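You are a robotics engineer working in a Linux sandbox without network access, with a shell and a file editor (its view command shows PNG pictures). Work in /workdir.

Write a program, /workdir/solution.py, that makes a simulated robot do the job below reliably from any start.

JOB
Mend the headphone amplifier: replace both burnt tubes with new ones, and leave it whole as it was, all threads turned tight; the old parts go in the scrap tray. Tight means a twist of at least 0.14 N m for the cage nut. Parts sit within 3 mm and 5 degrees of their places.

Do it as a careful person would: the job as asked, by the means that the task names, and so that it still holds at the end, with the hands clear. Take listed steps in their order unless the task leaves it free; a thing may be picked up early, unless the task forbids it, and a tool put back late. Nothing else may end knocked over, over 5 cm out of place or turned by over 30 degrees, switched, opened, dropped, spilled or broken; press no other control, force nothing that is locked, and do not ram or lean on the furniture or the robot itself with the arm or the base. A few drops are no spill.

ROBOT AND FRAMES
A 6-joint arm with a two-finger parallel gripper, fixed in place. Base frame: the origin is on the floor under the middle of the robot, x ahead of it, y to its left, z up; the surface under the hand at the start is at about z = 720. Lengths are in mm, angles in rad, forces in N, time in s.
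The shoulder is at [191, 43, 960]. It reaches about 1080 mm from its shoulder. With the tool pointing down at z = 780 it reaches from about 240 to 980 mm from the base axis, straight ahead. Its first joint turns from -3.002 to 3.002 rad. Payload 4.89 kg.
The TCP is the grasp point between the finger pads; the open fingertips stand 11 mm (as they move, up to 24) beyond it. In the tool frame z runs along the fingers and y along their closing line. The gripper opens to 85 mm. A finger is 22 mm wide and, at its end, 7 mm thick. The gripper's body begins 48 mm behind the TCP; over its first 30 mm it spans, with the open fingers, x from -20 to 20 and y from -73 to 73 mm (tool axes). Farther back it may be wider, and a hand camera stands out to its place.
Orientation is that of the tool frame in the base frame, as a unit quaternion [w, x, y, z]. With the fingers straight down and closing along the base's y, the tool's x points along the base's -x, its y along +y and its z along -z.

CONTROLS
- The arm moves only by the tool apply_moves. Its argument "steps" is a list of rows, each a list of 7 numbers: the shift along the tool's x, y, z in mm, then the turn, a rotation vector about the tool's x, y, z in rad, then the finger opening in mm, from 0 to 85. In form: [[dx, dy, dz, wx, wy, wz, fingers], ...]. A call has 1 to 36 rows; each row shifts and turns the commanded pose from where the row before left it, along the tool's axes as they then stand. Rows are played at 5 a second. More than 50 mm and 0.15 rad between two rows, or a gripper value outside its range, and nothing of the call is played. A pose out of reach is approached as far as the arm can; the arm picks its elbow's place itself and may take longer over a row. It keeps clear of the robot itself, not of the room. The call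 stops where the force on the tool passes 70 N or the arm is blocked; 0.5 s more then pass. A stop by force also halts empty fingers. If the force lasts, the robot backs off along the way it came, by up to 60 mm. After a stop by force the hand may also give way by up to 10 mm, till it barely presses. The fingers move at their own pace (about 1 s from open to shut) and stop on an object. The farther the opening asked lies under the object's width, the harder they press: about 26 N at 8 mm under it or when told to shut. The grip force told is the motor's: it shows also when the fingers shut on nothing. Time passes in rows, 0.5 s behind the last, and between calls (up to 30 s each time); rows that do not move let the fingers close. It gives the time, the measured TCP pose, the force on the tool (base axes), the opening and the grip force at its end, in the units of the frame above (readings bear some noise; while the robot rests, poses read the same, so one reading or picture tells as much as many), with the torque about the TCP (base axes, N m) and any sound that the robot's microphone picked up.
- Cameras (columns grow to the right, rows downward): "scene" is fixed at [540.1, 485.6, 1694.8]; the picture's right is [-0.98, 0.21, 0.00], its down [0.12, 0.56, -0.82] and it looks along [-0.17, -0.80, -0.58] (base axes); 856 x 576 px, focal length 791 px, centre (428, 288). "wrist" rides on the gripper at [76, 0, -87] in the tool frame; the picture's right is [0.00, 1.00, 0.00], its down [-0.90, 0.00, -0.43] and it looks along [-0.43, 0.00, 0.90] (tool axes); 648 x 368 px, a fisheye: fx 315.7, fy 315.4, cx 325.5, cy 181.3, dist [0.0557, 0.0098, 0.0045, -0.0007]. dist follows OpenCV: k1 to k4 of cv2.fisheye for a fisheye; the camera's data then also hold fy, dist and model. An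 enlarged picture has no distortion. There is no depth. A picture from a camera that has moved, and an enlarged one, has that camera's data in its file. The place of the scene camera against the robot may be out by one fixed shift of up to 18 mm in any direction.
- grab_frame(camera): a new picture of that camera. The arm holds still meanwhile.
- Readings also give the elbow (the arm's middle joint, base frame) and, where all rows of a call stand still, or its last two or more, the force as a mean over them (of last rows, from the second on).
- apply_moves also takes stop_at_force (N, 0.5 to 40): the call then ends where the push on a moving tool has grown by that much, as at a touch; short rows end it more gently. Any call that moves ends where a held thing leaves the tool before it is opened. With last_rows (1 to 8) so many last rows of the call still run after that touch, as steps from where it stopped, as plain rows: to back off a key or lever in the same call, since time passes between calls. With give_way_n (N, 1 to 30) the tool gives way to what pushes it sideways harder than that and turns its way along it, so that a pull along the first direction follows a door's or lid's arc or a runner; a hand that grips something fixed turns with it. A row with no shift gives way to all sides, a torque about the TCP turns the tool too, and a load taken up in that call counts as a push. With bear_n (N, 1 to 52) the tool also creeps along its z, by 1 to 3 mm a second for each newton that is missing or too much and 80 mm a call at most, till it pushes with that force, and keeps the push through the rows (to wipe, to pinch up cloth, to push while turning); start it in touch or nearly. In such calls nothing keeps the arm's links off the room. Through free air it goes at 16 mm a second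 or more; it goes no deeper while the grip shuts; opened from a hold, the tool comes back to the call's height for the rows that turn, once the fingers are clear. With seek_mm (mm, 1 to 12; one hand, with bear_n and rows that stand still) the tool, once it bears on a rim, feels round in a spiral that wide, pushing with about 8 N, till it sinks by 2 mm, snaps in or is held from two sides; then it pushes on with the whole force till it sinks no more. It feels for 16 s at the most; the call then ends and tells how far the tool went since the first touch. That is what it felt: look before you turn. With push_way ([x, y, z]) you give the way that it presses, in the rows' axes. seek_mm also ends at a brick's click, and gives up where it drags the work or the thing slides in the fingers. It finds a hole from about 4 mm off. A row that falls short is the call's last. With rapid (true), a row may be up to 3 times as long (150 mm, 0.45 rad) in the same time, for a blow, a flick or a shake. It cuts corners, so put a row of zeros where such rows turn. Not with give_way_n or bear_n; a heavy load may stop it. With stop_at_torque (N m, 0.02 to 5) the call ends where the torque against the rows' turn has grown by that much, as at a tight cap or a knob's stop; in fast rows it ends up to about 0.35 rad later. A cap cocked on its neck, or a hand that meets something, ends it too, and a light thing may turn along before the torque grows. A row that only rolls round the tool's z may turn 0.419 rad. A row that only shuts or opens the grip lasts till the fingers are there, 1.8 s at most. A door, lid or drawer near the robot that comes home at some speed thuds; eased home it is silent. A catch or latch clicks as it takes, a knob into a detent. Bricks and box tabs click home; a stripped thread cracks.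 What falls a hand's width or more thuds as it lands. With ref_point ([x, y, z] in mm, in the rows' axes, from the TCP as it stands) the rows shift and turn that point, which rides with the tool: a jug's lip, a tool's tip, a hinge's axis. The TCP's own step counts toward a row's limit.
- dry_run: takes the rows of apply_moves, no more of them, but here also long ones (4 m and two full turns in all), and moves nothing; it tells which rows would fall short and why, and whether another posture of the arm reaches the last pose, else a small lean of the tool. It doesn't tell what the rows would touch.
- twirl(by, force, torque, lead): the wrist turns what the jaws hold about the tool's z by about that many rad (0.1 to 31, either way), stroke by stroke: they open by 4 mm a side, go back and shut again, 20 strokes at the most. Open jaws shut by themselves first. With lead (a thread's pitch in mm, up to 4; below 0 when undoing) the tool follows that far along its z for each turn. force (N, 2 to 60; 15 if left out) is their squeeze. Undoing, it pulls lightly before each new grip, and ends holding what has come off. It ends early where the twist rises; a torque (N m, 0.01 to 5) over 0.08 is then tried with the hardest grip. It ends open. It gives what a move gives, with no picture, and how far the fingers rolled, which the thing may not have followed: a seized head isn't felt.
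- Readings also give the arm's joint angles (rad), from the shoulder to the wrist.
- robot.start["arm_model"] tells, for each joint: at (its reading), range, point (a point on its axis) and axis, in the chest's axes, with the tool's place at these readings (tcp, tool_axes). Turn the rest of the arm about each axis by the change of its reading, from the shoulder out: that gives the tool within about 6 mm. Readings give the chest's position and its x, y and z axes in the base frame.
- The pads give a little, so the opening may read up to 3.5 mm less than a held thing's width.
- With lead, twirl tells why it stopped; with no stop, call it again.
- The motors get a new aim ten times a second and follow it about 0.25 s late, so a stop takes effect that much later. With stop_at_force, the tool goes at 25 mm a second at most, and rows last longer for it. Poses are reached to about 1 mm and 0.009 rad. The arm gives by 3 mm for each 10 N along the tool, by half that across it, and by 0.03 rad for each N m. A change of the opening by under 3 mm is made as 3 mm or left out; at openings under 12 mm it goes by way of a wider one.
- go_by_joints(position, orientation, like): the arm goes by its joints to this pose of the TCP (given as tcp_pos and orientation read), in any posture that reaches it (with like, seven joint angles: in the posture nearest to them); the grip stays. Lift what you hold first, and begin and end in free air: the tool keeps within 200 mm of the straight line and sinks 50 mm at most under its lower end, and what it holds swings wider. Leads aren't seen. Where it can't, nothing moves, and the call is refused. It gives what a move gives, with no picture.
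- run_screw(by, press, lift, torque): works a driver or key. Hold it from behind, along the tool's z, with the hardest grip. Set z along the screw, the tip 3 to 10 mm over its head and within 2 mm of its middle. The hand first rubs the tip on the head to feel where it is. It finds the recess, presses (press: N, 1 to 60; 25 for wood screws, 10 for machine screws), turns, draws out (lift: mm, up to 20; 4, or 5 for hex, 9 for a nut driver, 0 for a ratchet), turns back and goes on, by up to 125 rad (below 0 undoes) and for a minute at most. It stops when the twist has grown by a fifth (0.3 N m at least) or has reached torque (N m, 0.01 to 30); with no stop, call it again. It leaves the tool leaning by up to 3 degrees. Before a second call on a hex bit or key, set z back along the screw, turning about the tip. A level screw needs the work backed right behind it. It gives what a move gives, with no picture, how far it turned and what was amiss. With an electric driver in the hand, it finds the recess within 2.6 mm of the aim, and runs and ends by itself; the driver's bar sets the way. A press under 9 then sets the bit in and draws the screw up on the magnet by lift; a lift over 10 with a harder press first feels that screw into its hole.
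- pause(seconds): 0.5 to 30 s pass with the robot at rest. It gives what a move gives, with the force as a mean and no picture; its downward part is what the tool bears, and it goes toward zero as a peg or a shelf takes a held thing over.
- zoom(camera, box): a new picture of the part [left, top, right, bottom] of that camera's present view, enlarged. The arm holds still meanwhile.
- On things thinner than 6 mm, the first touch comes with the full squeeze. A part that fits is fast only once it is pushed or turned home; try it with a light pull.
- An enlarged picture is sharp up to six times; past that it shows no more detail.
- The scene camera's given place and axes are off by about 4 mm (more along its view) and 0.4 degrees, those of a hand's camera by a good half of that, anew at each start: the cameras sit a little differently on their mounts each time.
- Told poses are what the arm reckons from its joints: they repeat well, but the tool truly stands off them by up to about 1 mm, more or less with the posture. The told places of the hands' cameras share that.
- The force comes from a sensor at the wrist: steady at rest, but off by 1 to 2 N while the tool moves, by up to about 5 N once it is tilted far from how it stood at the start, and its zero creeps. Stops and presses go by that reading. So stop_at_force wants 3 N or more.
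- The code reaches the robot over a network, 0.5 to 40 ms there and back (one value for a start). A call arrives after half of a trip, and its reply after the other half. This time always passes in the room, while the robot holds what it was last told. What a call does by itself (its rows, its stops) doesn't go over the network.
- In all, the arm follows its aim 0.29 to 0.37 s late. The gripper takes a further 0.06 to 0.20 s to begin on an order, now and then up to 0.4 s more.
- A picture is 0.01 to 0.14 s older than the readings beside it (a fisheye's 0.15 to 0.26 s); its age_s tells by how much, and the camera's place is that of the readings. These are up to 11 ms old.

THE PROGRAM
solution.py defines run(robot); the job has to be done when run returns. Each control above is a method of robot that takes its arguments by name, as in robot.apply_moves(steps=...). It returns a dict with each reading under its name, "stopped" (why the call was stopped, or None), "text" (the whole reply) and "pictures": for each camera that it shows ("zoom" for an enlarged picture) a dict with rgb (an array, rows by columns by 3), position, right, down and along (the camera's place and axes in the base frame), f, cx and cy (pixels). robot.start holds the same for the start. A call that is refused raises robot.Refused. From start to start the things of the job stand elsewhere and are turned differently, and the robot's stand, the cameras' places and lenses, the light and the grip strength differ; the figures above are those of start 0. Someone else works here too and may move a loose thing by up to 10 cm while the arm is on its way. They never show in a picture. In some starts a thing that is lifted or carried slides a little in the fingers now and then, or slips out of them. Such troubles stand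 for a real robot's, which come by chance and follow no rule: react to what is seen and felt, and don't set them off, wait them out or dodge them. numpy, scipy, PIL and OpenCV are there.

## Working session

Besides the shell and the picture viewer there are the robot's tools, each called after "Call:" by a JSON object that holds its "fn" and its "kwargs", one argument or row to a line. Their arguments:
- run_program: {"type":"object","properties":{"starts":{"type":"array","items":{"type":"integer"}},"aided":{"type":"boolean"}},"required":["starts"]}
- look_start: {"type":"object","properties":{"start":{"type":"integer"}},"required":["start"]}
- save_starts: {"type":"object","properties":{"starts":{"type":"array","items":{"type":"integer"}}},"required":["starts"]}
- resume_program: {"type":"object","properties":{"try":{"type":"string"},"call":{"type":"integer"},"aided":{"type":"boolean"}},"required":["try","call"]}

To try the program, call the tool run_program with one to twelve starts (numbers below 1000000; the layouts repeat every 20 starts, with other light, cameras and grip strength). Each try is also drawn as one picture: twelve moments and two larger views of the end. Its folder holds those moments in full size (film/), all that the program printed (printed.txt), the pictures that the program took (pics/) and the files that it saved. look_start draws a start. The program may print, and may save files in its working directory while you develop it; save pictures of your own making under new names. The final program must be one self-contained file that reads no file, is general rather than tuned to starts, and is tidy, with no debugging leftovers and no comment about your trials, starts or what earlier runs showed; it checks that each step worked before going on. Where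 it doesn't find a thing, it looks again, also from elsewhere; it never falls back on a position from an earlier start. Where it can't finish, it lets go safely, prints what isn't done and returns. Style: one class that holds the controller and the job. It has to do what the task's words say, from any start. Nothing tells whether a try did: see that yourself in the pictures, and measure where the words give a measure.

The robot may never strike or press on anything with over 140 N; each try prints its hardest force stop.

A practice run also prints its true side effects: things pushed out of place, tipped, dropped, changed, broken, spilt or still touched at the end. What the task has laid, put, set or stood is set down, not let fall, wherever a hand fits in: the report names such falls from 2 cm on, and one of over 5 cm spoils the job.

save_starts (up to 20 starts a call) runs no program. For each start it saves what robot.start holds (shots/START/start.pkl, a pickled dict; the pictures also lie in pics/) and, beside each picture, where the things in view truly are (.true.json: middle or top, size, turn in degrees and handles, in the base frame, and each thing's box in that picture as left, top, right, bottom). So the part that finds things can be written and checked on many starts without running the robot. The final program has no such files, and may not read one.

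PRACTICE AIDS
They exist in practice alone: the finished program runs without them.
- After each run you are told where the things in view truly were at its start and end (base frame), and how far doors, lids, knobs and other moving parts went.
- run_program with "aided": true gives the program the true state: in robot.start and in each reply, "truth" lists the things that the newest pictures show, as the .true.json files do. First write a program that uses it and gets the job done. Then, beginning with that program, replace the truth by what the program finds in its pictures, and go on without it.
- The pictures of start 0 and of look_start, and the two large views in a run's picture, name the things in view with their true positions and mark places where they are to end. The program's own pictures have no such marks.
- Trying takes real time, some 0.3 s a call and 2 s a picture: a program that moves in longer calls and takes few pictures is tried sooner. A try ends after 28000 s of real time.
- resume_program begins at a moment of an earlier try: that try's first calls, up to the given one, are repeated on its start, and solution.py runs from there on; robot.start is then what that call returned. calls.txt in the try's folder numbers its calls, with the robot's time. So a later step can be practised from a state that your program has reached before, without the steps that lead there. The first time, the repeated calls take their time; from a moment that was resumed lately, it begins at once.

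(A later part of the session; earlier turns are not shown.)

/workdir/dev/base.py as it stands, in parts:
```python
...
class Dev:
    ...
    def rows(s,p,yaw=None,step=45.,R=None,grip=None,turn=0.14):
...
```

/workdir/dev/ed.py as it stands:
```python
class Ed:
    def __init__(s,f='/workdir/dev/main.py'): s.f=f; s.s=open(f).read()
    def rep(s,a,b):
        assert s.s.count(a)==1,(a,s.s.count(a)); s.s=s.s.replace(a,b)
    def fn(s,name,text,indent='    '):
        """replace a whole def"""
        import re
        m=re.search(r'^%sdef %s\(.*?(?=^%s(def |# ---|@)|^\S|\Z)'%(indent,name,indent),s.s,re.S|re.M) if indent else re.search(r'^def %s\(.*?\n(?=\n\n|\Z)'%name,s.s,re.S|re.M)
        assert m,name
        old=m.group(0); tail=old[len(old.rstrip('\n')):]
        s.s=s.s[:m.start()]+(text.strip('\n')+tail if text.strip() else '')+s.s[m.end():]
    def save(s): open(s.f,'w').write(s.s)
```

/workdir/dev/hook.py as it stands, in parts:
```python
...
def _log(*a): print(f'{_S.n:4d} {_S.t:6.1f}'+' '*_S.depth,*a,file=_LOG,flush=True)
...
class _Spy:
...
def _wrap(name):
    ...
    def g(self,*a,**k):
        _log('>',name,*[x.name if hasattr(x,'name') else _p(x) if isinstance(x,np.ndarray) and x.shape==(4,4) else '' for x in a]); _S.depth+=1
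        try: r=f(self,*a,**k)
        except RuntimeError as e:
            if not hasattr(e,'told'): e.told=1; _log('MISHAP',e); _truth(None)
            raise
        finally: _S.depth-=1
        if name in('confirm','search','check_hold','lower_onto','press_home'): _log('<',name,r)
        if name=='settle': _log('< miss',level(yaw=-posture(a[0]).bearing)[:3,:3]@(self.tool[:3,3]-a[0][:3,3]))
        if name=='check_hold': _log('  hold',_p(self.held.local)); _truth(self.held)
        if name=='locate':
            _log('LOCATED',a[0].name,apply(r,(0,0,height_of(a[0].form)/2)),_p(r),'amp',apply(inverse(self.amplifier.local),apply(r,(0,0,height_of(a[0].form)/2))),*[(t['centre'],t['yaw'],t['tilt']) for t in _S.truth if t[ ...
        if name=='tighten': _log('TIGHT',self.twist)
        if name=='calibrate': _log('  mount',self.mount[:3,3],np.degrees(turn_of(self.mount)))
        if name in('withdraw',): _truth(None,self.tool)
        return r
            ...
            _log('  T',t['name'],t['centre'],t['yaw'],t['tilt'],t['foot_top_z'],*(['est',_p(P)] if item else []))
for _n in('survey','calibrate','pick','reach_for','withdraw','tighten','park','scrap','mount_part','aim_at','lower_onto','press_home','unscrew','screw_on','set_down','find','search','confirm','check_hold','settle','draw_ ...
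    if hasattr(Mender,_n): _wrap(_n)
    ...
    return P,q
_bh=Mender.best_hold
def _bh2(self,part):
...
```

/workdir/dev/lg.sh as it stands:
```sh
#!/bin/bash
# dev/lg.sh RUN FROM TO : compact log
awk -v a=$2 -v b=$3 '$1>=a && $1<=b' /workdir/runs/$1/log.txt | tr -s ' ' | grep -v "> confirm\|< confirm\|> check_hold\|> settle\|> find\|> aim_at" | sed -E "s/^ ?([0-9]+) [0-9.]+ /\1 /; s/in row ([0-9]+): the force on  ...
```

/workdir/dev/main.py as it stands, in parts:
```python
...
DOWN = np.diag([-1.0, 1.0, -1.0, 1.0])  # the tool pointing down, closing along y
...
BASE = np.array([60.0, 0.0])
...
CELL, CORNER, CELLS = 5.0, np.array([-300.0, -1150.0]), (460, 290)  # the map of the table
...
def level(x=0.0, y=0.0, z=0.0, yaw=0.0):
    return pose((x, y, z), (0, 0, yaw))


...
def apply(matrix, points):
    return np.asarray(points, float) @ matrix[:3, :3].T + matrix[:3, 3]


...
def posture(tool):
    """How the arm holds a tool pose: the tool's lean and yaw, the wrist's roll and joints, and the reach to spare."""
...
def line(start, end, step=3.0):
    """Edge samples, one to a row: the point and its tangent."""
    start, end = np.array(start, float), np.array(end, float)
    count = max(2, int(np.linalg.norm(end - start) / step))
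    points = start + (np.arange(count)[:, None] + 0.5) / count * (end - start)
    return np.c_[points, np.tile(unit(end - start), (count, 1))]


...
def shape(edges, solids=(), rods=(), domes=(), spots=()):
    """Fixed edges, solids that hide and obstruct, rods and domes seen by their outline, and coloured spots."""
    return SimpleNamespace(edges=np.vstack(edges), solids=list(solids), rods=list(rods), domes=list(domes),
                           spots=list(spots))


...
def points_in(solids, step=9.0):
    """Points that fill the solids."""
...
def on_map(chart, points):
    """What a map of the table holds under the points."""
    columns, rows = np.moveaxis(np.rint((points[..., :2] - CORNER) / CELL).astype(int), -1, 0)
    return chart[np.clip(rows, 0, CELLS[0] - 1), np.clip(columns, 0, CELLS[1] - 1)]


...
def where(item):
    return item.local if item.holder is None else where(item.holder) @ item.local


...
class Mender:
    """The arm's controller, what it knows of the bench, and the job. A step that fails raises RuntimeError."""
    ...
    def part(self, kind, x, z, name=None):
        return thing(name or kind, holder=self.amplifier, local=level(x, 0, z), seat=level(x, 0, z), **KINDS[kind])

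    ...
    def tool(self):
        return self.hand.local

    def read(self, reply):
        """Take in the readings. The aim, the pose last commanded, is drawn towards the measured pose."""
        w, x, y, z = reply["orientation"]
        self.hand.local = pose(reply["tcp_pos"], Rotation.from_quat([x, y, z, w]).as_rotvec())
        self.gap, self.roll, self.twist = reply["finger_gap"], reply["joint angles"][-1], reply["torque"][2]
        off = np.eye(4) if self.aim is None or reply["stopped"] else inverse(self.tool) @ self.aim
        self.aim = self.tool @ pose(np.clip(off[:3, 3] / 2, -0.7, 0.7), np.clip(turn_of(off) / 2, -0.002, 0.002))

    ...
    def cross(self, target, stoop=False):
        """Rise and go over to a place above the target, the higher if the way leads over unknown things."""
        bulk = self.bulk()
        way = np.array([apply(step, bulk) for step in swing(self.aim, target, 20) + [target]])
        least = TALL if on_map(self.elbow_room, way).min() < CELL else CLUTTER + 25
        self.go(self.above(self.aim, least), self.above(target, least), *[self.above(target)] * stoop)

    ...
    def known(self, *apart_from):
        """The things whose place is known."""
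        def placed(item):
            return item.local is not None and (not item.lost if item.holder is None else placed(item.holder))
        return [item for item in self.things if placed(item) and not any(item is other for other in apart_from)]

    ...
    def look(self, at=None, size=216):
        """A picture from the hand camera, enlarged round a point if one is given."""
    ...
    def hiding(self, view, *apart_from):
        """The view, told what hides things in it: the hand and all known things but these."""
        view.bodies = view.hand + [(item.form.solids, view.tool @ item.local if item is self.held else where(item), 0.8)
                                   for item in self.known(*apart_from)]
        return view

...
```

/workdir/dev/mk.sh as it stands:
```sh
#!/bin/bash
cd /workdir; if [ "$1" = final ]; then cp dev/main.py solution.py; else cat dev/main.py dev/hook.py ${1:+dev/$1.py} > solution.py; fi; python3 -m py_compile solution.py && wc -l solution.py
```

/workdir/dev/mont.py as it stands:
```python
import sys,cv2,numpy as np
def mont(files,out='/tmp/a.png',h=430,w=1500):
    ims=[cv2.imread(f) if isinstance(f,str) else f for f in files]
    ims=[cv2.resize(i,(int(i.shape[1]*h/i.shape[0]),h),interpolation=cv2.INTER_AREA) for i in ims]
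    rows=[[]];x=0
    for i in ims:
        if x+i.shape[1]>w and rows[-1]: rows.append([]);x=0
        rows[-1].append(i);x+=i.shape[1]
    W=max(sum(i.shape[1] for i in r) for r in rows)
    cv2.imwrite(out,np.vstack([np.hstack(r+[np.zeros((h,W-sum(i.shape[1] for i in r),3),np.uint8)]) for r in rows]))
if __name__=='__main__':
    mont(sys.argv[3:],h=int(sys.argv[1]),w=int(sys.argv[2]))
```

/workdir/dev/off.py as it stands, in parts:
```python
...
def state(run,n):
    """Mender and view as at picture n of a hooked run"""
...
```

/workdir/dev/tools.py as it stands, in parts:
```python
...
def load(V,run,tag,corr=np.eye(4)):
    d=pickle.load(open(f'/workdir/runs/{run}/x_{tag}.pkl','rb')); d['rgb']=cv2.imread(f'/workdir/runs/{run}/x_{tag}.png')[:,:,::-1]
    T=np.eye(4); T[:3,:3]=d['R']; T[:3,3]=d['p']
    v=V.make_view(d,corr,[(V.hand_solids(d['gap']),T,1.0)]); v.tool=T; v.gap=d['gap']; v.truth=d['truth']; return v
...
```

```bash
cd /workdir; cat > /tmp/e42.py <<'E'
import sys; sys.path.insert(0,'/workdir/dev')
from ed import Ed
e=Ed()
e.fn('circle','''
    def circle(self, place, z, size=None):
        """Pictures of a place from four sides and from a height, enlarged if a size is given."""
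        over, views = level(*place[:2, 3], z), []
        for roll in np.array([2.3, 0.8, -0.8, -2.3]) * (np.sign(self.roll) or 1):
            self.cross(over @ level(yaw=posture(over @ DOWN).bearing - roll) @ level(-60) @ DOWN)
            views.append(self.hiding(self.look(place[:3, 3], size) if size else self.look()))
        return views
''')
e.rep("TABLE + 60), 340)","TABLE + 60), 1060, 340)")
e.rep('''        views = [self.hiding(view) for view in self.circle(part.local)]
        taken = [where(item) for item in self.known()]
''','''        views, taken = self.circle(part.local, 1060), [where(item) for item in self.known()]
''')
e.rep('''resting([self.hiding(view) for view in self.circle(taken[-1], 110)], part.form, taken[-1])''','''resting(self.circle(taken[-1], 940, 120), part.form, taken[-1])''')
e.save()
E
python3 /tmp/e42.py
python3 - <<'E'
s=open('/workdir/dev/hook.py').read()
s=s.replace("if name=='locate':","if name.startswith('locate'):").replace("'locate','inspect'","'locate','locate_small','inspect'")
s=s.replace("""for t in _S.truth if t['name']=='tube '+a[0].name])""","""for t in _S.truth if t['name'].endswith(a[0].name) and 'centre' in t and (a[0].turns<3 or np.linalg.norm(t['centre'][:2]-r[:2,3])<50)],'axis',r[:3,2])""")
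s=s.replace("_bh=Mender","""_rs=resting
def resting(*a):
    global _log
    l=_log; _log=lambda *a:0
    try: r=_rs(*a)
    finally: _log=l
    _log('RESTING share %.2f'%r[0],r[1][:3,3],r[1][:3,2]); return r
_bh=Mender""")
open('/workdir/dev/hook.py','w').write(s)
E
cat > dev/drops2.py <<'E'

_D=SimpleNamespace(at=None,done=set(),rng=None,P={'cage nut':1,'cap':1,'burnt tube':.4,'new tube':.3})
_tu=Mender.take_up
def _tu2(self,part,place,lift):
    if _D.rng is None: _D.rng=np.random.default_rng(int(_time.time()*1000)%100000+int(abs(place[0,3])*10))
    if part.name in _D.P and id(part) not in _D.done:
        _D.done.add(id(part))
        if _D.rng.random()<_D.P[part.name]: _D.at=1; _D.gap=self.gap
    return _tu(self,part,place,lift)
Mender.take_up=_tu2
_cr=Mender.cross
def _cr2(self,*a,**k):
    _D.armed=_D.at is not None
    try: return _cr(self,*a,**k)
    finally: _D.armed=False
Mender.cross=_cr2; _D.armed=False
_ga=_Spy.__getattr__
def _am(s,**k):
    f=_ga(s,'apply_moves'); rows=k['steps']
    if _D.armed and _D.at:
        n=max(0,len(rows)-int(_D.rng.choice([2,3,4,5]))); rows=[list(r) for r in rows[:n+3]]; _D.at=None
        for r in rows[n:]: r[6]=_D.gap+14
        _log('DROPPING'); r=dict(f(**{**k,'steps':rows})); r['stopped']='dropped'; r['finger_gap']=0.; return r
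    return f(**k)
_Spy.apply_moves=_am
_mv=Mender.move
def _mv2(self,part,put):
    if part is self.retainer and put==self.mount_part: raise RuntimeError('enough')
    try: _mv(self,part,put)
    except RuntimeError as e:
        _log('GAVEUP',part.name,e)
        if self.held or part.turns<3: raise
Mender.move=_mv2
_ps=Mender.persist
Mender.persist=lambda self,step,tries=4:_ps(self,step,min(tries,5))
E
dev/mk.sh drops2; cat dev/sum.sh
```

```text
1569 solution.py
#!/bin/bash
# summary of hooked runs: dev/sum.sh 009
for d in /workdir/runs/$1*; do echo "== $(basename $d) $(grep -c . $d/log.txt) lines; $(grep END $d/log.txt | cut -c1-30); $(head -c 150 $d/printed.txt)"; grep -E "MISHAP|REACH|LOCATED|HOLD |MOVED|REFUSED|Traceback|lower_onto False|check_hold False|press_home False|confirm False" $d/log.txt | tr -s ' ' | cut -c1-${3:-110} | head -${2:-8}; done
```

Call:
{"fn": "run_program", "kwargs": {
  "starts": [12,13,14,15,19,0],
  "aided": true
}}

```text
start 12: the program ran to its end; ended at 1238 s after 551 calls; force stops 0; side effects: ha burnt1 was dropped, not set down; picture: runs/019_start12/film.png
truly, at the start (base frame, mm): headphone amplifier middle [455.0, 381.0, 802.0], turned -47.0 degrees; tube cage middle [430.0, 358.0, 833.0], turned -47.0 degrees; new tube middle [645.0, 422.0, 770.0], turned -40.0 degrees; new tube middle [688.0, 472.0, 770.0], turned -40.0 degrees; cage nut middle [362.0, 430.0, 885.0], turned -47.0 degrees; cage nut middle [498.0, 286.0, 885.0], turned -47.0 degrees; scrap tray top [292.0, 856.0, 724.0], turned -31.0 degrees
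truly, at the end (base frame, mm): headphone amplifier middle [455.0, 381.0, 802.0], turned -47.0 degrees; tube retainer middle [551.0, 571.0, 724.0], turned -75.0 degrees; tube cage middle [289.0, 600.0, 786.0], turned 30.0 degrees; new tube middle [408.0, 381.0, 807.0], turned -92.0 degrees; new tube middle [452.0, 335.0, 807.0], turned -32.0 degrees; burnt tube middle [591.0, 100.0, 760.0], turned -117.0 degrees; folded tour t-shirt middle [723.0, 240.0, 772.0], turned -45.0 degrees; tube stand middle [667.0, 447.0, 730.0], turned -40.0 degrees; folded tour t-shirt middle [719.0, 239.0, 751.0], turned -44.0 degrees; folded tour t-shirt middle [723.0, 235.0, 730.0], turned -46.0 degrees
Stopped: enough. Not done: refit the retainer, refit a cap, refit a cap, refit the cage, tighten a cage nut, tighten a cage nut.

start 13: the program ran to its end; ended at 1733 s after 764 calls; force stops 0; side effects: none; picture: runs/019_start13/film.png
truly, at the start (base frame, mm): headphone amplifier middle [459.0, -408.0, 802.0], turned -168.0 degrees; tube retainer middle [452.0, -375.0, 848.0], turned -168.0 degrees; tube cage middle [452.0, -375.0, 833.0], turned -168.0 degrees; new tube middle [344.0, -721.0, 770.0], turned -128.0 degrees; new tube middle [396.0, -761.0, 770.0], turned -128.0 degrees; cage nut middle [548.0, -353.0, 885.0], turned -168.0 degrees; cage nut middle [355.0, -396.0, 885.0], turned -168.0 degrees; burnt tube middle [483.0, -368.0, 807.0], turned -168.0 degrees; burnt tube middle [420.0, -382.0, 807.0], turned -168.0 degrees; scrap tray top [773.0, -327.0, 724.0], turned -134.0 degrees; folded tour t-shirt middle [170.0, -793.0, 772.0], turned -135.0 degrees; folded tour t-shirt middle [168.0, -789.0, 751.0], turned -134.0 degrees
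truly, at the end (base frame, mm): headphone amplifier middle [459.0, -408.0, 802.0], turned -168.0 degrees; tube retainer middle [452.0, -375.0, 848.0], turned -168.0 degrees; tube cage middle [452.0, -375.0, 833.0], turned -168.0 degrees; new tube middle [344.0, -721.0, 770.0], turned -128.0 degrees; cage nut middle [566.0, -205.0, 730.0], turned -45.0 degrees; cage nut middle [355.0, -396.0, 885.0], turned -168.0 degrees; burnt tube middle [483.0, -368.0, 807.0], turned -168.0 degrees; burnt tube middle [420.0, -382.0, 807.0], turned -168.0 degrees; scrap tray top [773.0, -327.0, 724.0], turned -134.0 degrees; tour t-shirt middle [765.0, -111.0, 757.0], its own corners (two of the hem, then the upper outer ends) [[699.0, -164.0, 722.0], [751.0, -87.0, 722.0], [849.0, -171.0, 721.0], [672.0, -100.0, 721.0]], the middle of its top edge [876.0, -98.0, 727.0], 17% lying open; scrap tray middle [773.0, -327.0, 734.0], turned -134.0 degrees
Stopped: the cage nut could not be set straight. Not done: take off a cage nut, take off a cage nut, take off the cage, take off a cap, take off a cap, take off the retainer, scrap a burnt tube, scrap a burnt tube, fit a new tube, fit a new tube, refit the retainer, refit a cap, refit a cap, refit the cage, tighten a cage nut, tighten a cage nut.

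start 14: the program ran to its end; ended at 1186 s after 514 calls; force stops 0; side effects: ha cap1 is still touched; picture: runs/019_start14/film.png
truly, at the start (base frame, mm): headphone amplifier middle [509.0, 474.0, 802.0], turned -74.0 degrees; tube retainer middle [477.0, 464.0, 848.0], turned -74.0 degrees; tube cage middle [477.0, 464.0, 833.0], turned -74.0 degrees; new tube middle [691.0, 310.0, 770.0], turned -47.0 degrees; new tube middle [740.0, 355.0, 770.0], turned -47.0 degrees; cage nut middle [449.0, 559.0, 885.0], turned -74.0 degrees; cage nut middle [504.0, 369.0, 885.0], turned -74.0 degrees; burnt tube middle [468.0, 495.0, 807.0], turned -74.0 degrees; burnt tube middle [486.0, 433.0, 807.0], turned -74.0 degrees; scrap tray top [299.0, 734.0, 724.0], turned -73.0 degrees
truly, at the end (base frame, mm): headphone amplifier middle [509.0, 474.0, 802.0], turned -74.0 degrees; tube retainer middle [477.0, 464.0, 848.0], turned -74.0 degrees; tube cage middle [260.0, 492.0, 786.0], turned -45.0 degrees; new tube middle [691.0, 310.0, 770.0], turned -47.0 degrees; new tube middle [740.0, 355.0, 770.0], turned -47.0 degrees; retainer cap middle [329.0, 611.0, 727.0], turned -30.0 degrees; retainer cap middle [678.0, 430.0, 913.0], turned -73.0 degrees; cage nut middle [371.0, 340.0, 727.0], turned -157.0 degrees; cage nut middle [678.0, 217.0, 727.0], turned -143.0 degrees; burnt tube middle [468.0, 495.0, 807.0], turned -74.0 degrees; burnt tube middle [485.0, 433.0, 807.0], turned -74.0 degrees; scrap tray top [299.0, 734.0, 724.0], turned -73.0 degrees; tube stand middle [716.0, 332.0, 730.0], turned -47.0 degrees; amplifier leaflet middle [692.0, 656.0, 853.0], turned -45.0 degrees; folded tour t-shirt middle [758.0, 134.0,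 772.0], turned -45.0 degrees; folded tour t-shirt middle [754.0, 132.0, 751.0], turned -44.0 degrees
Stopped: row 17 steps farther than a row can; nothing moved. Not done: take off a cap, take off the retainer, scrap a burnt tube, scrap a burnt tube, fit a new tube, fit a new tube, refit the retainer, refit a cap, refit a cap, refit the cage, tighten a cage nut, tighten a cage nut.
The hand could not be cleared: row 15 steps farther than a row can; nothing moved.

start 15: the program ran to its end; ended at 1023 s after 475 calls; force stops 0; side effects: none; picture: runs/019_start15/film.png
truly, at the start (base frame, mm): headphone amplifier middle [452.0, 557.0, 802.0], turned -22.0 degrees; tube retainer middle [439.0, 526.0, 848.0], turned -22.0 degrees; tube cage middle [439.0, 526.0, 833.0], turned -22.0 degrees; new tube middle [654.0, 427.0, 770.0], turned -54.0 degrees; new tube middle [707.0, 466.0, 770.0], turned -54.0 degrees; cage nut middle [347.0, 563.0, 885.0], turned -22.0 degrees; cage nut middle [530.0, 488.0, 885.0], turned -22.0 degrees; burnt tube middle [409.0, 538.0, 807.0], turned -22.0 degrees; burnt tube middle [468.0, 514.0, 807.0], turned -22.0 degrees; scrap tray top [302.0, 865.0, 724.0], turned -56.0 degrees
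truly, at the end (base frame, mm): headphone amplifier middle [452.0, 557.0, 802.0], turned -22.0 degrees; tube retainer middle [490.0, 351.0, 724.0], turned -15.0 degrees; tube cage middle [161.0, 650.0, 786.0], turned 15.0 degrees; new tube middle [477.0, 562.0, 781.0], turned 50.0 degrees; new tube middle [468.0, 514.0, 807.0], turned -37.0 degrees; retainer cap middle [450.0, 261.0, 727.0], turned -58.0 degrees; retainer cap middle [290.0, 461.0, 727.0], turned -121.0 degrees; cage nut middle [330.0, 421.0, 727.0], turned 97.0 degrees; cage nut middle [220.0, 521.0, 727.0], turned 22.0 degrees; burnt tube middle [272.0, 846.0, 764.0], turned 10.0 degrees; burnt tube middle [333.0, 884.0, 764.0], turned 64.0 degrees; scrap tray top [302.0, 865.0, 724.0], turned -56.0 degrees; amplifier leaflet middle [629.0, 762.0, 853.0], turned -46.0 degrees; tube stand middle [681.0, 447.0, 730.0], turned -54.0 degrees
Stopped: enough. Not done: refit the retainer, refit a cap, refit a cap, refit the cage, tighten a cage nut, tighten a cage nut.

start 19: the program ran to its end; ended at 1120 s after 518 calls; force stops 0; side effects: ha burnt1 was dropped, not set down; picture: runs/019_start19/film.png
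truly, at the start (base frame, mm): headphone amplifier middle [679.0, 49.0, 802.0], turned -74.0 degrees; tube cage middle [646.0, 39.0, 833.0], turned -74.0 degrees; new tube middle [740.0, -256.0, 770.0], turned -92.0 degrees; new tube middle [806.0, -258.0, 770.0], turned -92.0 degrees; cage nut middle [620.0, 135.0, 885.0], turned -74.0 degrees; cage nut middle [673.0, -56.0, 885.0], turned -74.0 degrees; burnt tube middle [638.0, 70.0, 807.0], turned -74.0 degrees; burnt tube middle [655.0, 9.0, 807.0], turned -74.0 degrees; scrap tray top [768.0, 290.0, 724.0], turned -86.0 degrees
truly, at the end (base frame, mm): headphone amplifier middle [679.0, 49.0, 802.0], turned -74.0 degrees; tube retainer middle [539.0, 280.0, 724.0], turned -30.0 degrees; tube cage middle [560.0, -240.0, 786.0], turned -120.0 degrees; new tube middle [637.0, 70.0, 807.0], turned -29.0 degrees; new tube middle [655.0, 9.0, 807.0], turned -74.0 degrees; retainer cap middle [751.0, -150.0, 727.0], turned 171.0 degrees; retainer cap middle [811.0, -129.0, 727.0], turned -134.0 degrees; cage nut middle [829.0, 100.0, 727.0], turned -66.0 degrees; cage nut middle [810.0, 160.0, 727.0], turned -52.0 degrees; burnt tube middle [491.0, 190.0, 760.0], turned -50.0 degrees; burnt tube middle [799.0, 274.0, 764.0], turned -28.0 degrees; scrap tray top [768.0, 290.0, 724.0], turned -86.0 degrees; amplifier leaflet middle [994.0, -1.0, 853.0], turned -92.0 degrees; tube stand middle [773.0, -257.0, 730.0], turned -92.0 degrees; scrap tray middle [768.0, 290.0, 734.0], turned -86.0 degrees
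Stopped: enough. Not done: refit the retainer, refit a cap, refit a cap, refit the cage, tighten a cage nut, tighten a cage nut.

start 0: the program ran to its end; ended at 881 s after 435 calls; force stops 0; side effects: ha burnt0 was dropped, not set down; picture: runs/019_start0/film.png
truly, at the start (base frame, mm): headphone amplifier middle [279.0, -534.0, 802.0], turned -152.0 degrees; tube retainer middle [263.0, -504.0, 848.0], turned -152.0 degrees; tube cage middle [263.0, -504.0, 833.0], turned -152.0 degrees; new tube middle [167.0, -887.0, 770.0], turned -133.0 degrees; new tube middle [214.0, -932.0, 770.0], turned -133.0 degrees; cage nut middle [350.0, -457.0, 885.0], turned -152.0 degrees; cage nut middle [175.0, -550.0, 885.0], turned -152.0 degrees; burnt tube middle [291.0, -489.0, 807.0], turned -152.0 degrees; burnt tube middle [234.0, -519.0, 807.0], turned -152.0 degrees; scrap tray top [647.0, -540.0, 724.0], turned -126.0 degrees
truly, at the end (base frame, mm): headphone amplifier middle [279.0, -534.0, 802.0], turned -152.0 degrees; tube retainer middle [78.0, -721.0, 724.0], turned -90.0 degrees; tube cage middle [320.0, -731.0, 786.0], turned -150.0 degrees; new tube middle [291.0, -489.0, 807.0], turned 163.0 degrees; new tube middle [234.0, -519.0, 807.0], turned 118.0 degrees; retainer cap middle [420.0, -370.0, 727.0], turned -163.0 degrees; retainer cap middle [380.0, -340.0, 727.0], turned 112.0 degrees; cage nut middle [478.0, -440.0, 727.0], turned 157.0 degrees; cage nut middle [502.0, -599.0, 727.0], turned 143.0 degrees; burnt tube middle [620.0, -520.0, 764.0], turned -151.0 degrees; burnt tube middle [675.0, -562.0, 764.0], turned -61.0 degrees; scrap tray top [647.0, -540.0, 724.0], turned -126.0 degrees
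Stopped: enough. Not done: refit the retainer, refit a cap, refit a cap, refit the cage, tighten a cage nut, tighten a cage nut.
```

```bash
cd /workdir; for s in 0 12 13 14 15 19; do echo "== $s"; grep -E "LOCATED|MISHAP|GAVEUP|RESTING|HOLD |REFUSED" runs/019_start$s/log.txt | python3 -c "
import sys,re
o=[]
for l in sys.stdin:
    w=l.split(); n=w[0]
    if 'RESTING' in l: o.append('s'+w[4])
    elif 'LOCATED' in l:
        ax=float(re.findall(r'-?[\d.]+',l.split('axis')[1])[2]); t=re.findall(r'\(\[.*?\], \S+ (\d+)\)',l); o.append('%s:%s/%s'%(n,'U' if ax>.9 else 'D' if ax<-.9 else 'L',','.join(t)))
    elif 'HOLD' in l: o.append('h(%s,%s)'%(w[-3],w[-1]))
    elif 'slipped' in l: o.append('\n  '+' '.join(w[4:6]))
    else: o.append('['+n+' '+' '.join(w[2:])[:45]+']')
print(' '.join(o)[:1100])"; done
```

```text
== 0

  cage nut s0.86 88:U/0 
  cage nut s0.88 175:U/0 
  cap slipped s0.88 239:U/0 
  cap slipped s0.88 286:U/0,0 
  burnt tube 338:U/0 h(0.01,6) 359:U/0
== 12

  cage nut s0.85 81:U/0 
  cage nut s0.30 s0.55 176:L/90 h(0.77,1345) [181 MISHAP the jaws did not get hold of the cage ] s0.53 199:L/90 h(0.77,1903) [204 MISHAP the jaws did not get hold of the cage ] s0.26 s0.59 230:L/90 h(0.77,1996) [235 MISHAP the jaws did not get hold of the cage ] s0.26 s0.30 s0.48 s0.00 [277 MISHAP the cage nut was not found on the tabl] [277 GAVEUP cage nut the cage nut was not found on] 
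  cap slipped s0.88 324:U/0 
  cap slipped s0.91 367:U/0 
  burnt tube 437:U/0 h(0.01,1009) 458:L/ h(0.71,17239) [461 MISHAP the jaws did not get hold of the burnt] 471:L/ h(0.18,8337) [474 MISHAP the jaws did not get hold of the burnt] 484:L/ h(0.87,14149) [487 MISHAP the jaws did not get hold of the burnt] 497:L/ h(0.10,12631) [500 MISHAP the jaws did not get hold of the burnt] [500 GAVEUP burnt tube the jaws did not get hold o]
== 13

  cage nut s0.58 79:L/90 h(0.00,1264) s0.59 108:L/90 h(0.00,1264) s0.60 137:L/90 h(0.00,1264) s0.58 166:L/90 h(0.00,1264) s0.59 195:L/90 h(0.00,1264) s0.58 224:L/90 h(0.00,1264) [230 MISHAP the cage nut could not be set straight] s0.58 254:L/90 h(0.00,1264) s0.52 283:L/90 h(0.00,1264) s0.55 312:L/90 h(0.00,1263) s0.60 341:L/90 h(0.00,1264) s0.58 370:L/90 h(0.00,1264) s0.57 399:L/90 h(0.00,1264) [405 MISHAP the cage nut could not be set straight] s0.58 429:L/90 h(0.00,1263) s0.58 458:L/90 h(0.00,1264) s0.59 487:L/90 h(0.00,1264) s0.60 516:L/90 h(0.00,1264) s0.59 545:L/90 h(0.00,1264) s0.58 574:L/90 h(0.00,1264) [580 MISHAP the cage nut could not be set straight] s0.60 604:L/90 h(0.00,1264) s0.59 633:L/90 h(0.00,1264) s0.60 662:L/90 h(0.00,1264) s0.60 691:L/90 h(0.00,1264) s0.58 720:L/90 h(0.00,1264) s0.60 749:L/90 h(0.00,1264) [755 MISHAP the cage nut could not be set straight] [755 GAVEUP cage nut the cage nut could not be set]
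== 14

  cage nut s0.89 81:U/0 
  cage nut s0.61 164:D/180 h(0.80,1963) [169 MISHAP the jaws did not get hold of the cage ] s0.20 s0.27 s0.20 s0.26 [211 MISHAP the cage nut was not found on the tabl] s0.21 s0.30 s0.21 s0.24 [253 MISHAP the cage nut was not found on the tabl] s0.23 s0.25 s0.26 s0.26 [295 MISHAP the cage nut was not found on the tabl] [295 GAVEUP cage nut the cage nut was not found on] 
  cap slipped s0.53 338:L/87 h(0.77,709) s0.89 367:D/180 h(0.80,1942) [378 MISHAP the cap did not come to stand] s0.86 402:U/0 
  cap slipped s0.87 447:D/180 h(0.40,3111) s0.91 476:D/180 h(0.00,2539) s0.88 505:D/180 h(0.00,2539) [511 REFUSED apply_moves row 17 steps farther than] [512 REFUSED apply_moves row 15 steps farther than]
== 15

  cage nut s0.65 79:L/90 h(0.77,482) s0.88 108:U/0 
  cage nut s0.58 191:L/90 h(0.77,527) s0.88 220:U/0 
  cap slipped s0.88 285:U/0 
  cap slipped s0.88 330:U/0 
  new tube [415 MISHAP the new tube was not found after it fe] [425 MISHAP the new tube was not found after it fe] 435:L/ h(0.04,6727) [438 MISHAP the jaws did not get hold of the new t] 448:L/ h(0.04,6723) [451 MISHAP the jaws did not get hold of the new t] [451 GAVEUP new tube the jaws did not get hold of ]
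== 19

  cage nut s0.86 79:U/0 h(0.30,300) s0.87 108:U/0 
  cage nut s0.89 190:U/0,0 
  cap slipped s0.78 252:U/0 
  cap slipped s0.84 297:U/0 
  burnt tube 350:U/0 h(0.01,6) 371:U/0 
  burnt tube 405:U/0 h(0.00,964) 426:L/ h(0.07,6439) [429 MISHAP the jaws did not get hold of the burnt] 439:L/ h(0.10,8211) [442 MISHAP the jaws did not get hold of the burnt] 452:L/ h(0.68,5798) [455 MISHAP the jaws did not get hold of the burnt] 465:L/ h(0.10,8697) [468 MISHAP the jaws did not get hold of the burnt] [468 GAVEUP burnt tube the jaws did not get hold o]
```

```bash
cd /workdir; dev/lg.sh 019_start14 164 169 12 | grep -v " T "; dev/lg.sh 019_start14 367 378 22| grep -v " T \|fit"; dev/lg.sh 019_start12 176 181 12 | grep -v " T "; dev/lg.sh 019_start12 200 204 12 | grep -v " T "; cat > /tmp/t35.py <<'E'
import sys; sys.path.insert(0,'/workdir/dev')
from off import *
ims=[]
for run,ns in (('019_start14',(164,179,)),('019_start12',(176,199,230,269))):
    pics=sorted(int(p[-8:-4]) for p in glob.glob(f'/workdir/runs/{run}/v*.pkl'))
    for n in ns:
        n=max(p for p in pics if p<=n); im=cv2.imread(f'/workdir/runs/{run}/v{n:04d}.jpg'); im=cv2.resize(im,(int(300*im.shape[1]/im.shape[0]),300)); cv2.putText(im,str(n),(3,14),0,.5,(0,0,255)); ims.append(im)
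W=[np.hstack(ims[:2]),np.hstack(ims[2:])]; w=max(x.shape[1] for x in W)
cv2.imwrite('/tmp/a.png',np.vstack([np.pad(x,((0,0),(0,w-x.shape[1]),(0,0))) for x in W]))
E
python3 /tmp/t35.py
```

```text
164 RESTING share 0.61 [666.58 217.05 735. ] [ 0. -0. -1.]
164 LOCATED cage nut [666.58 217.05 727.5 ] (666.6 217.1 735.0 y180.0 t0.0) amp [289.18 115.77 7.5 ] ([668.0,218.0,727.0],-135.0,1
164 > rescue cage nut
164 HOLD [0. 0. 6.] [ 0. -2.34] 30 lean 0.80 cost 1963
165 . 23 [599.2,217.1,1042.4] F [3.4,1.4,-0.3] Tz -0.12 g 31.2 
166 . 9 [598.5,217.6,795.2] F [2.8,0.8,0.0] Tz -0.06 g 31.2 
167 . 10 {f: 6} [631.0,216.8,763.5] F [2.2,0.9,0.2] Tz -0.07 g 31.2 
168 . 9 {f: 6} [648.9,217.0,746.0] F [2.6,1.4,0.0] Tz -0.12 g 31.2 
169 . 1 [648.8,217.0,745.9] F [2.9,1.2,0.4] Tz -0.09 g 0.0 
169 MISHAP the jaws did not get hold of the cage nut
367 RESTING share 0.89 [329.17 608.61 734.5 ] [ 0. 0. -1.]
367 LOCATED cap [329.17 608.61 727.25] (329.2 608.6 734.5 y-180.0 t0.0) amp [-179.99 -101.1 7.25] ([330.0,609.0,727.0],-81.0,180) 
367 > rescue cap
367 HOLD [0. 0. 6.] [ 2.03 -1.17] 25 lean 0.80 cost 1942
368 . 30 [295.3,667.4,927.6] F [3.4,0.4,0.9] Tz -0.31 g 24.9 
369 . 7 [295.4,667.4,794.6] F [3.1,0.7,1.3] Tz -0.29 g 24.9 
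370 . 9 {f: 6} [311.4,639.2,763.5] F [3.0,0.8,1.8] Tz -0.28 g 24.9 
371 . 9 {f: 6} [320.6,623.4,745.5] F [2.2,1.2,1.4] Tz -0.23 g 24.9 
372 . 1 [320.6,623.4,745.5] F [2.0,0.9,1.6] Tz -0.2 g 14.8 
373 . 25 {f: 30} [320.5,623.5,846.2] F [2.9,0.8,0.7] Tz -0.3 g 14.8 
373 > park
374 . 36 [676.9,450.1,1043.0] F [2.1,0.3,1.1] Tz -0.19 g 14.8 
375 > set_down (680.0 440.0 727.7 y-75.1 t90.0)
376 . 11 [676.6,450.5,834.7] F [3.0,-0.1,2.0] Tz -0.27 g 14.8 
377 . 14 {f: 8} [676.7,450.7,766.3] F [3.2,0.0,1.6] Tz -0.3 g 14.8 
378 . 21 {f: 4} [676.7,451.3,757.9] F [1.3,-0.9,3.6] Tz -0.07 g 14.8 STOP7h 
378 MISHAP the cap did not come to stand
176 RESTING share 0.55 [ 96.92 721.05 731. ] [-0.69 0.73 -0. ]
176 LOCATED cage nut [ 91.76 726.5 731. ] (96.9 721.1 731.0 y43.3 t90.0) amp [-501.07 6.74 11. ] ([92.0,728.0,730.0],43.0,90) axis
176 > rescue cage nut
176 HOLD [-0. -0. 9.] [-0.8 0. ] 30 lean 0.77 cost 1345
177 . 10 [46.7,695.6,1043.2] F [0.7,1.8,0.1] Tz -0.21 g 31.4 
178 . 9 [45.4,760.0,798.9] F [1.4,1.9,0.2] Tz -0.26 g 31.4 
179 . 8 {f: 6} [67.3,753.0,766.6] F [0.6,2.0,0.5] Tz -0.21 g 28.1 
180 . 9 {f: 6} [78.7,739.7,748.8] F [0.5,2.4,1.9] Tz -0.2 g 28.1 
181 . 1 [78.9,739.6,748.7] F [0.4,2.5,2.0] Tz -0.22 g 3.6 
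181 MISHAP the jaws did not get hold of the cage nut
200 . 27 [116.9,650.5,1043.2] F [-1.2,0.2,-1.1] Tz -0.09 g 29.7 
201 . 9 [117.3,650.1,798.3] F [-0.7,0.0,-1.4] Tz -0.06 g 29.0 
202 . 9 {f: 6} [109.3,680.4,766.4] F [-0.8,-0.1,-1.3] Tz -0.06 g 29.0 
203 . 9 {f: 6} [104.8,697.9,747.9] F [-0.6,-0.4,-1.6] Tz -0.06 g 29.0 
204 . 1 [104.8,697.7,748.3] F [-0.6,0.0,-1.5] Tz -0.05 g 0.0 in row 1: the held thing left the tool; the commanded pose is now t 
204 STOP stopped in row 1: the held thing left the tool; the commanded pose is now the measured one | 91,-2.443] / chest position:
204 MISHAP the jaws did not get hold of the cage nut
```

View /tmp/a.png

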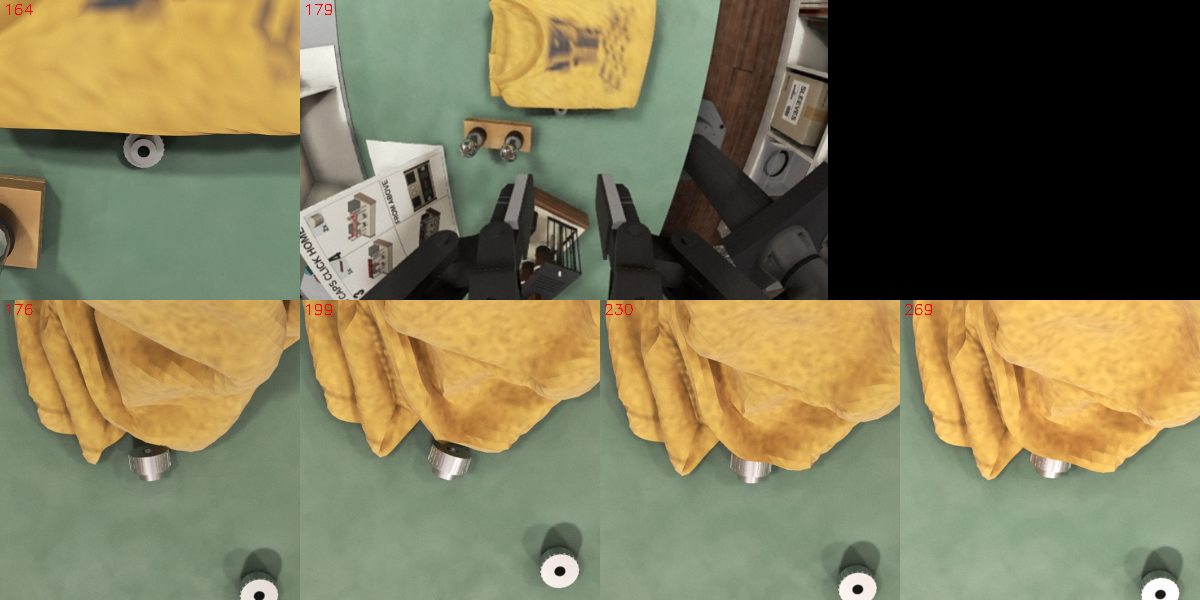

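```bash
cd /workdir; dev/lg.sh 017_start43 198 207 22 | grep -v " T \|fit\|>"; dev/lg.sh 017_start43 282 290 22 | grep -v " T \|fit\|>"; grep -H "MOVED amplifier leaf" runs/0[01]*/log.txt | cut -c1-140; cat > /tmp/t36.py <<'E'
import sys; sys.path.insert(0,'/workdir/dev')
from off import *
m,v=state('017_start43',285)
print([t for t in v.truth if 'leaflet' in t['name']])
k=2; im=np.zeros((*CELLS,3),np.uint8); im[m.free]=(60,120,60); im[m.elbow_room==0]=(0,200,200); im=cv2.resize(im,None,fx=k,fy=k,interpolation=0)
px=lambda p:tuple(np.round((np.asarray(p)[:2]-CORNER)/CELL*k).astype(int))
for i in m.known():
    cv2.polylines(im,[cv2.convexHull(np.array([px(p) for p in apply(where(i),points_in(i.form.solids,100))]))],True,(255,255,255))
A=posture(m.tool); print(A.joints,m.tool[:3,3])
for j in A.joints: cv2.circle(im,px(j),int(45/CELL*k),(0,0,255))
cv2.line(im,px(A.joints[2]),px(BASE),(0,0,255))
im=im[20:400,30:480]; im=cv2.resize(im,(436,368))
cv2.imwrite('/tmp/a.png',np.hstack([im,cv2.resize(v.rgb[:,:,::-1],(368,368)),cv2.resize(cv2.imread(sorted(glob.glob('/workdir/runs/017_start43/film/*'))[5]),(547,368))]))
E
python3 /tmp/t36.py
```

```text
198 . 1 [289.6,-506.5,865.3] F [-0.5,1.7,1.3] Tz 0.02 g 34.0 
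199 . 8 {f: 30} [290.0,-506.5,897.0] F [0.1,-0.2,-0.7] Tz 0.02 g 34.0 
200 . 21 [18.4,-789.9,1042.1] F [0.4,0.1,0.3] Tz -0.01 g 34.0 
202 . 12 [19.6,-790.1,831.5] F [0.1,-0.1,0.2] Tz 0.02 g 34.0 
203 . 14 {f: 8} [19.6,-790.2,762.2] F [0.0,-0.5,0.7] Tz 0.02 g 34.0 
204 . 21 {f: 4} [19.6,-790.3,742.3] F [-0.7,0.4,1.5] Tz 0.01 g 34.0 STOP13 
205 . 1 [19.6,-790.3,742.2] F [-0.6,0.4,1.5] Tz 0.02 g 48.1 
206 MOVED amplifier leaflet [295.0,-804.0,853.0] [297.0,-802.0,853.0] -180.0
206 . 5 [19.4,-790.1,786.2] F [-0.3,0.0,0.2] Tz -0.01 g 48.1 
283 . 18 [20.6,-790.8,1040.3] F [0.7,0.1,0.8] Tz 0.01 g 48.3 
285 MOVED amplifier leaflet [297.0,-802.0,853.0] [300.0,-803.0,853.0] -179.0
285 . 12 [21.7,-790.8,782.8] F [0.3,0.2,1.1] Tz 0.01 g 48.3 
287 . 5 [20.9,-791.1,757.7] F [0.3,0.6,0.5] Tz 0.0 g 48.3 
287 < miss [0.04 0.1 0.2 ]
288 . 4 {f: 6} [20.8,-790.8,744.8] F [0.4,-0.7,1.0] Tz 0.01 g 48.3 
289 . 1 [20.8,-790.9,744.8] F [0.2,-0.8,0.9] Tz 0.0 g 34.0 
290 . 4 {f: 30} [21.0,-790.9,759.3] F [0.2,0.1,-0.6] Tz 0.0 g 34.0 
runs/014_start7/log.txt: 305  770.0    MOVED amplifier leaflet [736.0, 444.0, 853.0] [740.0, 447.0, 853.0] -45.0
runs/017_start43/log.txt: 206  390.3    MOVED amplifier leaflet [295.0, -804.0, 853.0] [297.0, -802.0, 853.0] -180.0
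runs/017_start43/log.txt: 285  539.9   MOVED amplifier leaflet [297.0, -802.0, 853.0] [300.0, -803.0, 853.0] -179.0
runs/019_start14/log.txt: 384  888.3    MOVED amplifier leaflet [691.0, 654.0, 853.0] [692.0, 656.0, 853.0] -45.0Traceback (most recent call last):
  File "/tmp/t36.py", line 3, in <module>
    m,v=state('017_start43',285)
        ~~~~~^^^^^^^^^^^^^^^^^^^
  File "/workdir/dev/off.py", line 17, in state
    f=glob.glob(f'/workdir/runs/{run}*')[0]; s=pickle.load(open(f'{f}/v{n:04d}.pkl','rb')); m=Mender(Fake())
                                                           ~~~~^^^^^^^^^^^^^^^^^^^^^^^^^^
FileNotFoundError: [Errno 2] No such file or directory: '/workdir/runs/017_start43/v0285.pkl'
```

View /tmp/a.png

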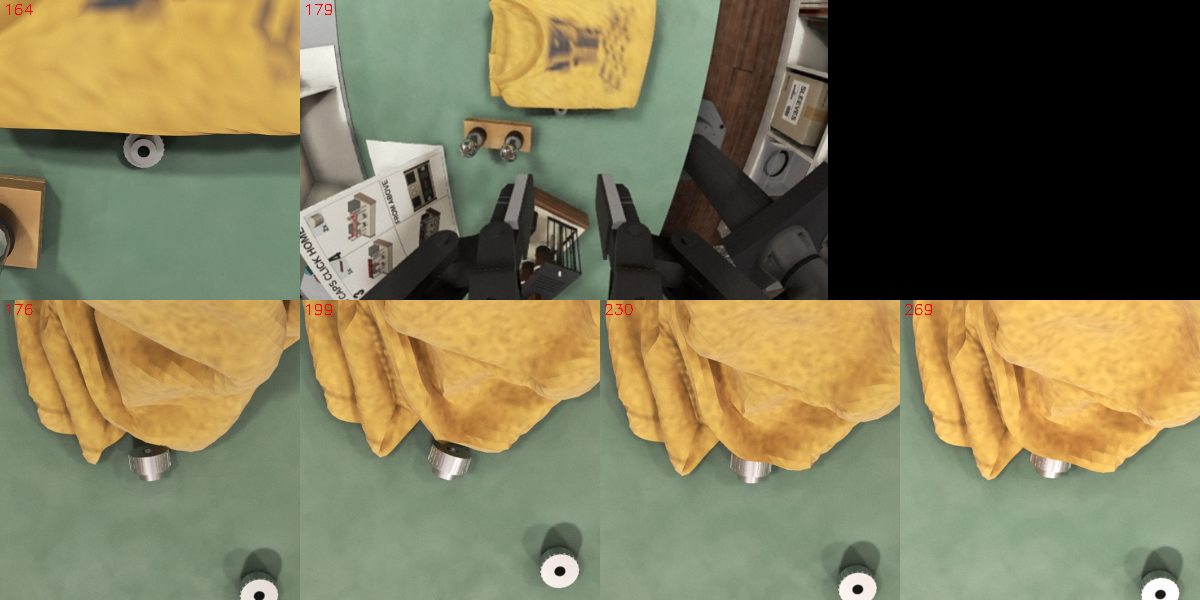

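```bash
cd /workdir; sed -i "s/'017_start43',285/'017_start43',284/" /tmp/t36.py; python3 /tmp/t36.py
```

```text
[{'name': 'rack leaflet', 'centre': [120.0, -1036.0, 853.0], 'size': [420.0, 193.0, 265.0], 'yaw': 0.0, 'tilt': 0, 'foot_top_z': [720.0, 985.0]}, {'name': 'amplifier leaflet', 'centre': [297.0, -802.0, 853.0], 'size': [420.0, 193.0, 265.0], 'yaw': -180.0, 'tilt': 0, 'foot_top_z': [720.0, 985.0]}]
[[  20.94 -791.83 1282.3 ]
 [  42.64 -694.21 1282.68]
 [ -87.87 -665.2  1282.68]] [  20.6 -790.8 1040.3]
```

View /tmp/a.png

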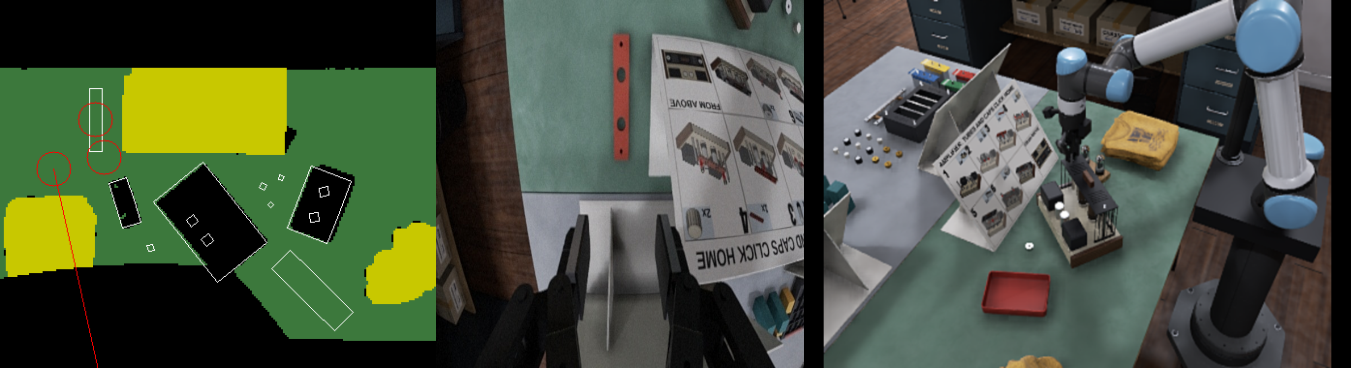

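```bash
cd /workdir; cat > /tmp/t37.py <<'E'
import sys,re; sys.path.insert(0,'/workdir/dev')
from off import *
seen=set()
for f in sorted(glob.glob('/workdir/runs/01[0179]_*/log.txt'))[::-1]:
    run=f.split('/')[-2]; lay=int(run.split('start')[1])%20
    if lay in seen: continue
    seen.add(lay); pics=sorted(int(p[-8:-4]) for p in glob.glob(f[:-7]+'v*.pkl')); T=[]
    for n in pics[:8]: T+=pickle.load(open(f[:-7]+f'v{n:04d}.pkl','rb'))['truth']
    m,v=state(run,pics[12]); k,lab,st,_=cv2.connectedComponentsWithStats((m.elbow_room==0).astype(np.uint8))
    names={}
    for t in T:
        if 'centre' in t: names.setdefault(int(on_map(lab,np.array(t['centre']))),set()).add(t['name'][:9])
    print(lay,[(int(st[i,4]*.25),*names.get(i,())) for i in range(1,k) if st[i,4]>120])
E
python3 /tmp/t37.py
```

```text
19 [(586,), (962, 'amplifier'), (326, 'tour t-sh')]
15 [(550,), (1054, 'amplifier'), (339, 'tour t-sh')]
14 [(568,), (955, 'amplifier'), (338, 'tour t-sh')]
13 [(557,), (1022, 'amplifier'), (328, 'tour t-sh')]
12 [(550, 'folded to'), (964,), (376,)]
0 [(588,), (56,), (1083, 'amplifier'), (326, 'tour t-sh')]
11 [(576,), (571, 'amplifier'), (332,)]
10 [(563,), (924, 'amplifier'), (301, 'tour t-sh')]
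9 [(556,), (1015, 'amplifier'), (360,)]
8 [(556,), (937, 'amplifier'), (341,)]
7 [(558,), (995, 'amplifier'), (105,)]
6 [(536,), (868, 'amplifier'), (329, 'tour t-sh')]
5 [(1060, 'amplifier'), (589,), (338, 'tour t-sh')]
4 [(469,), (969,), (309, 'tour t-sh')]
3 [(929, 'amplifier'), (438, 'folded to'), (349,)]
2 [(572,), (937, 'amplifier'), (333,)]
1 [(538, 'folded to'), (1049, 'amplifier'), (354,)]
17 [(548,), (948,), (325, 'tour t-sh')]
```

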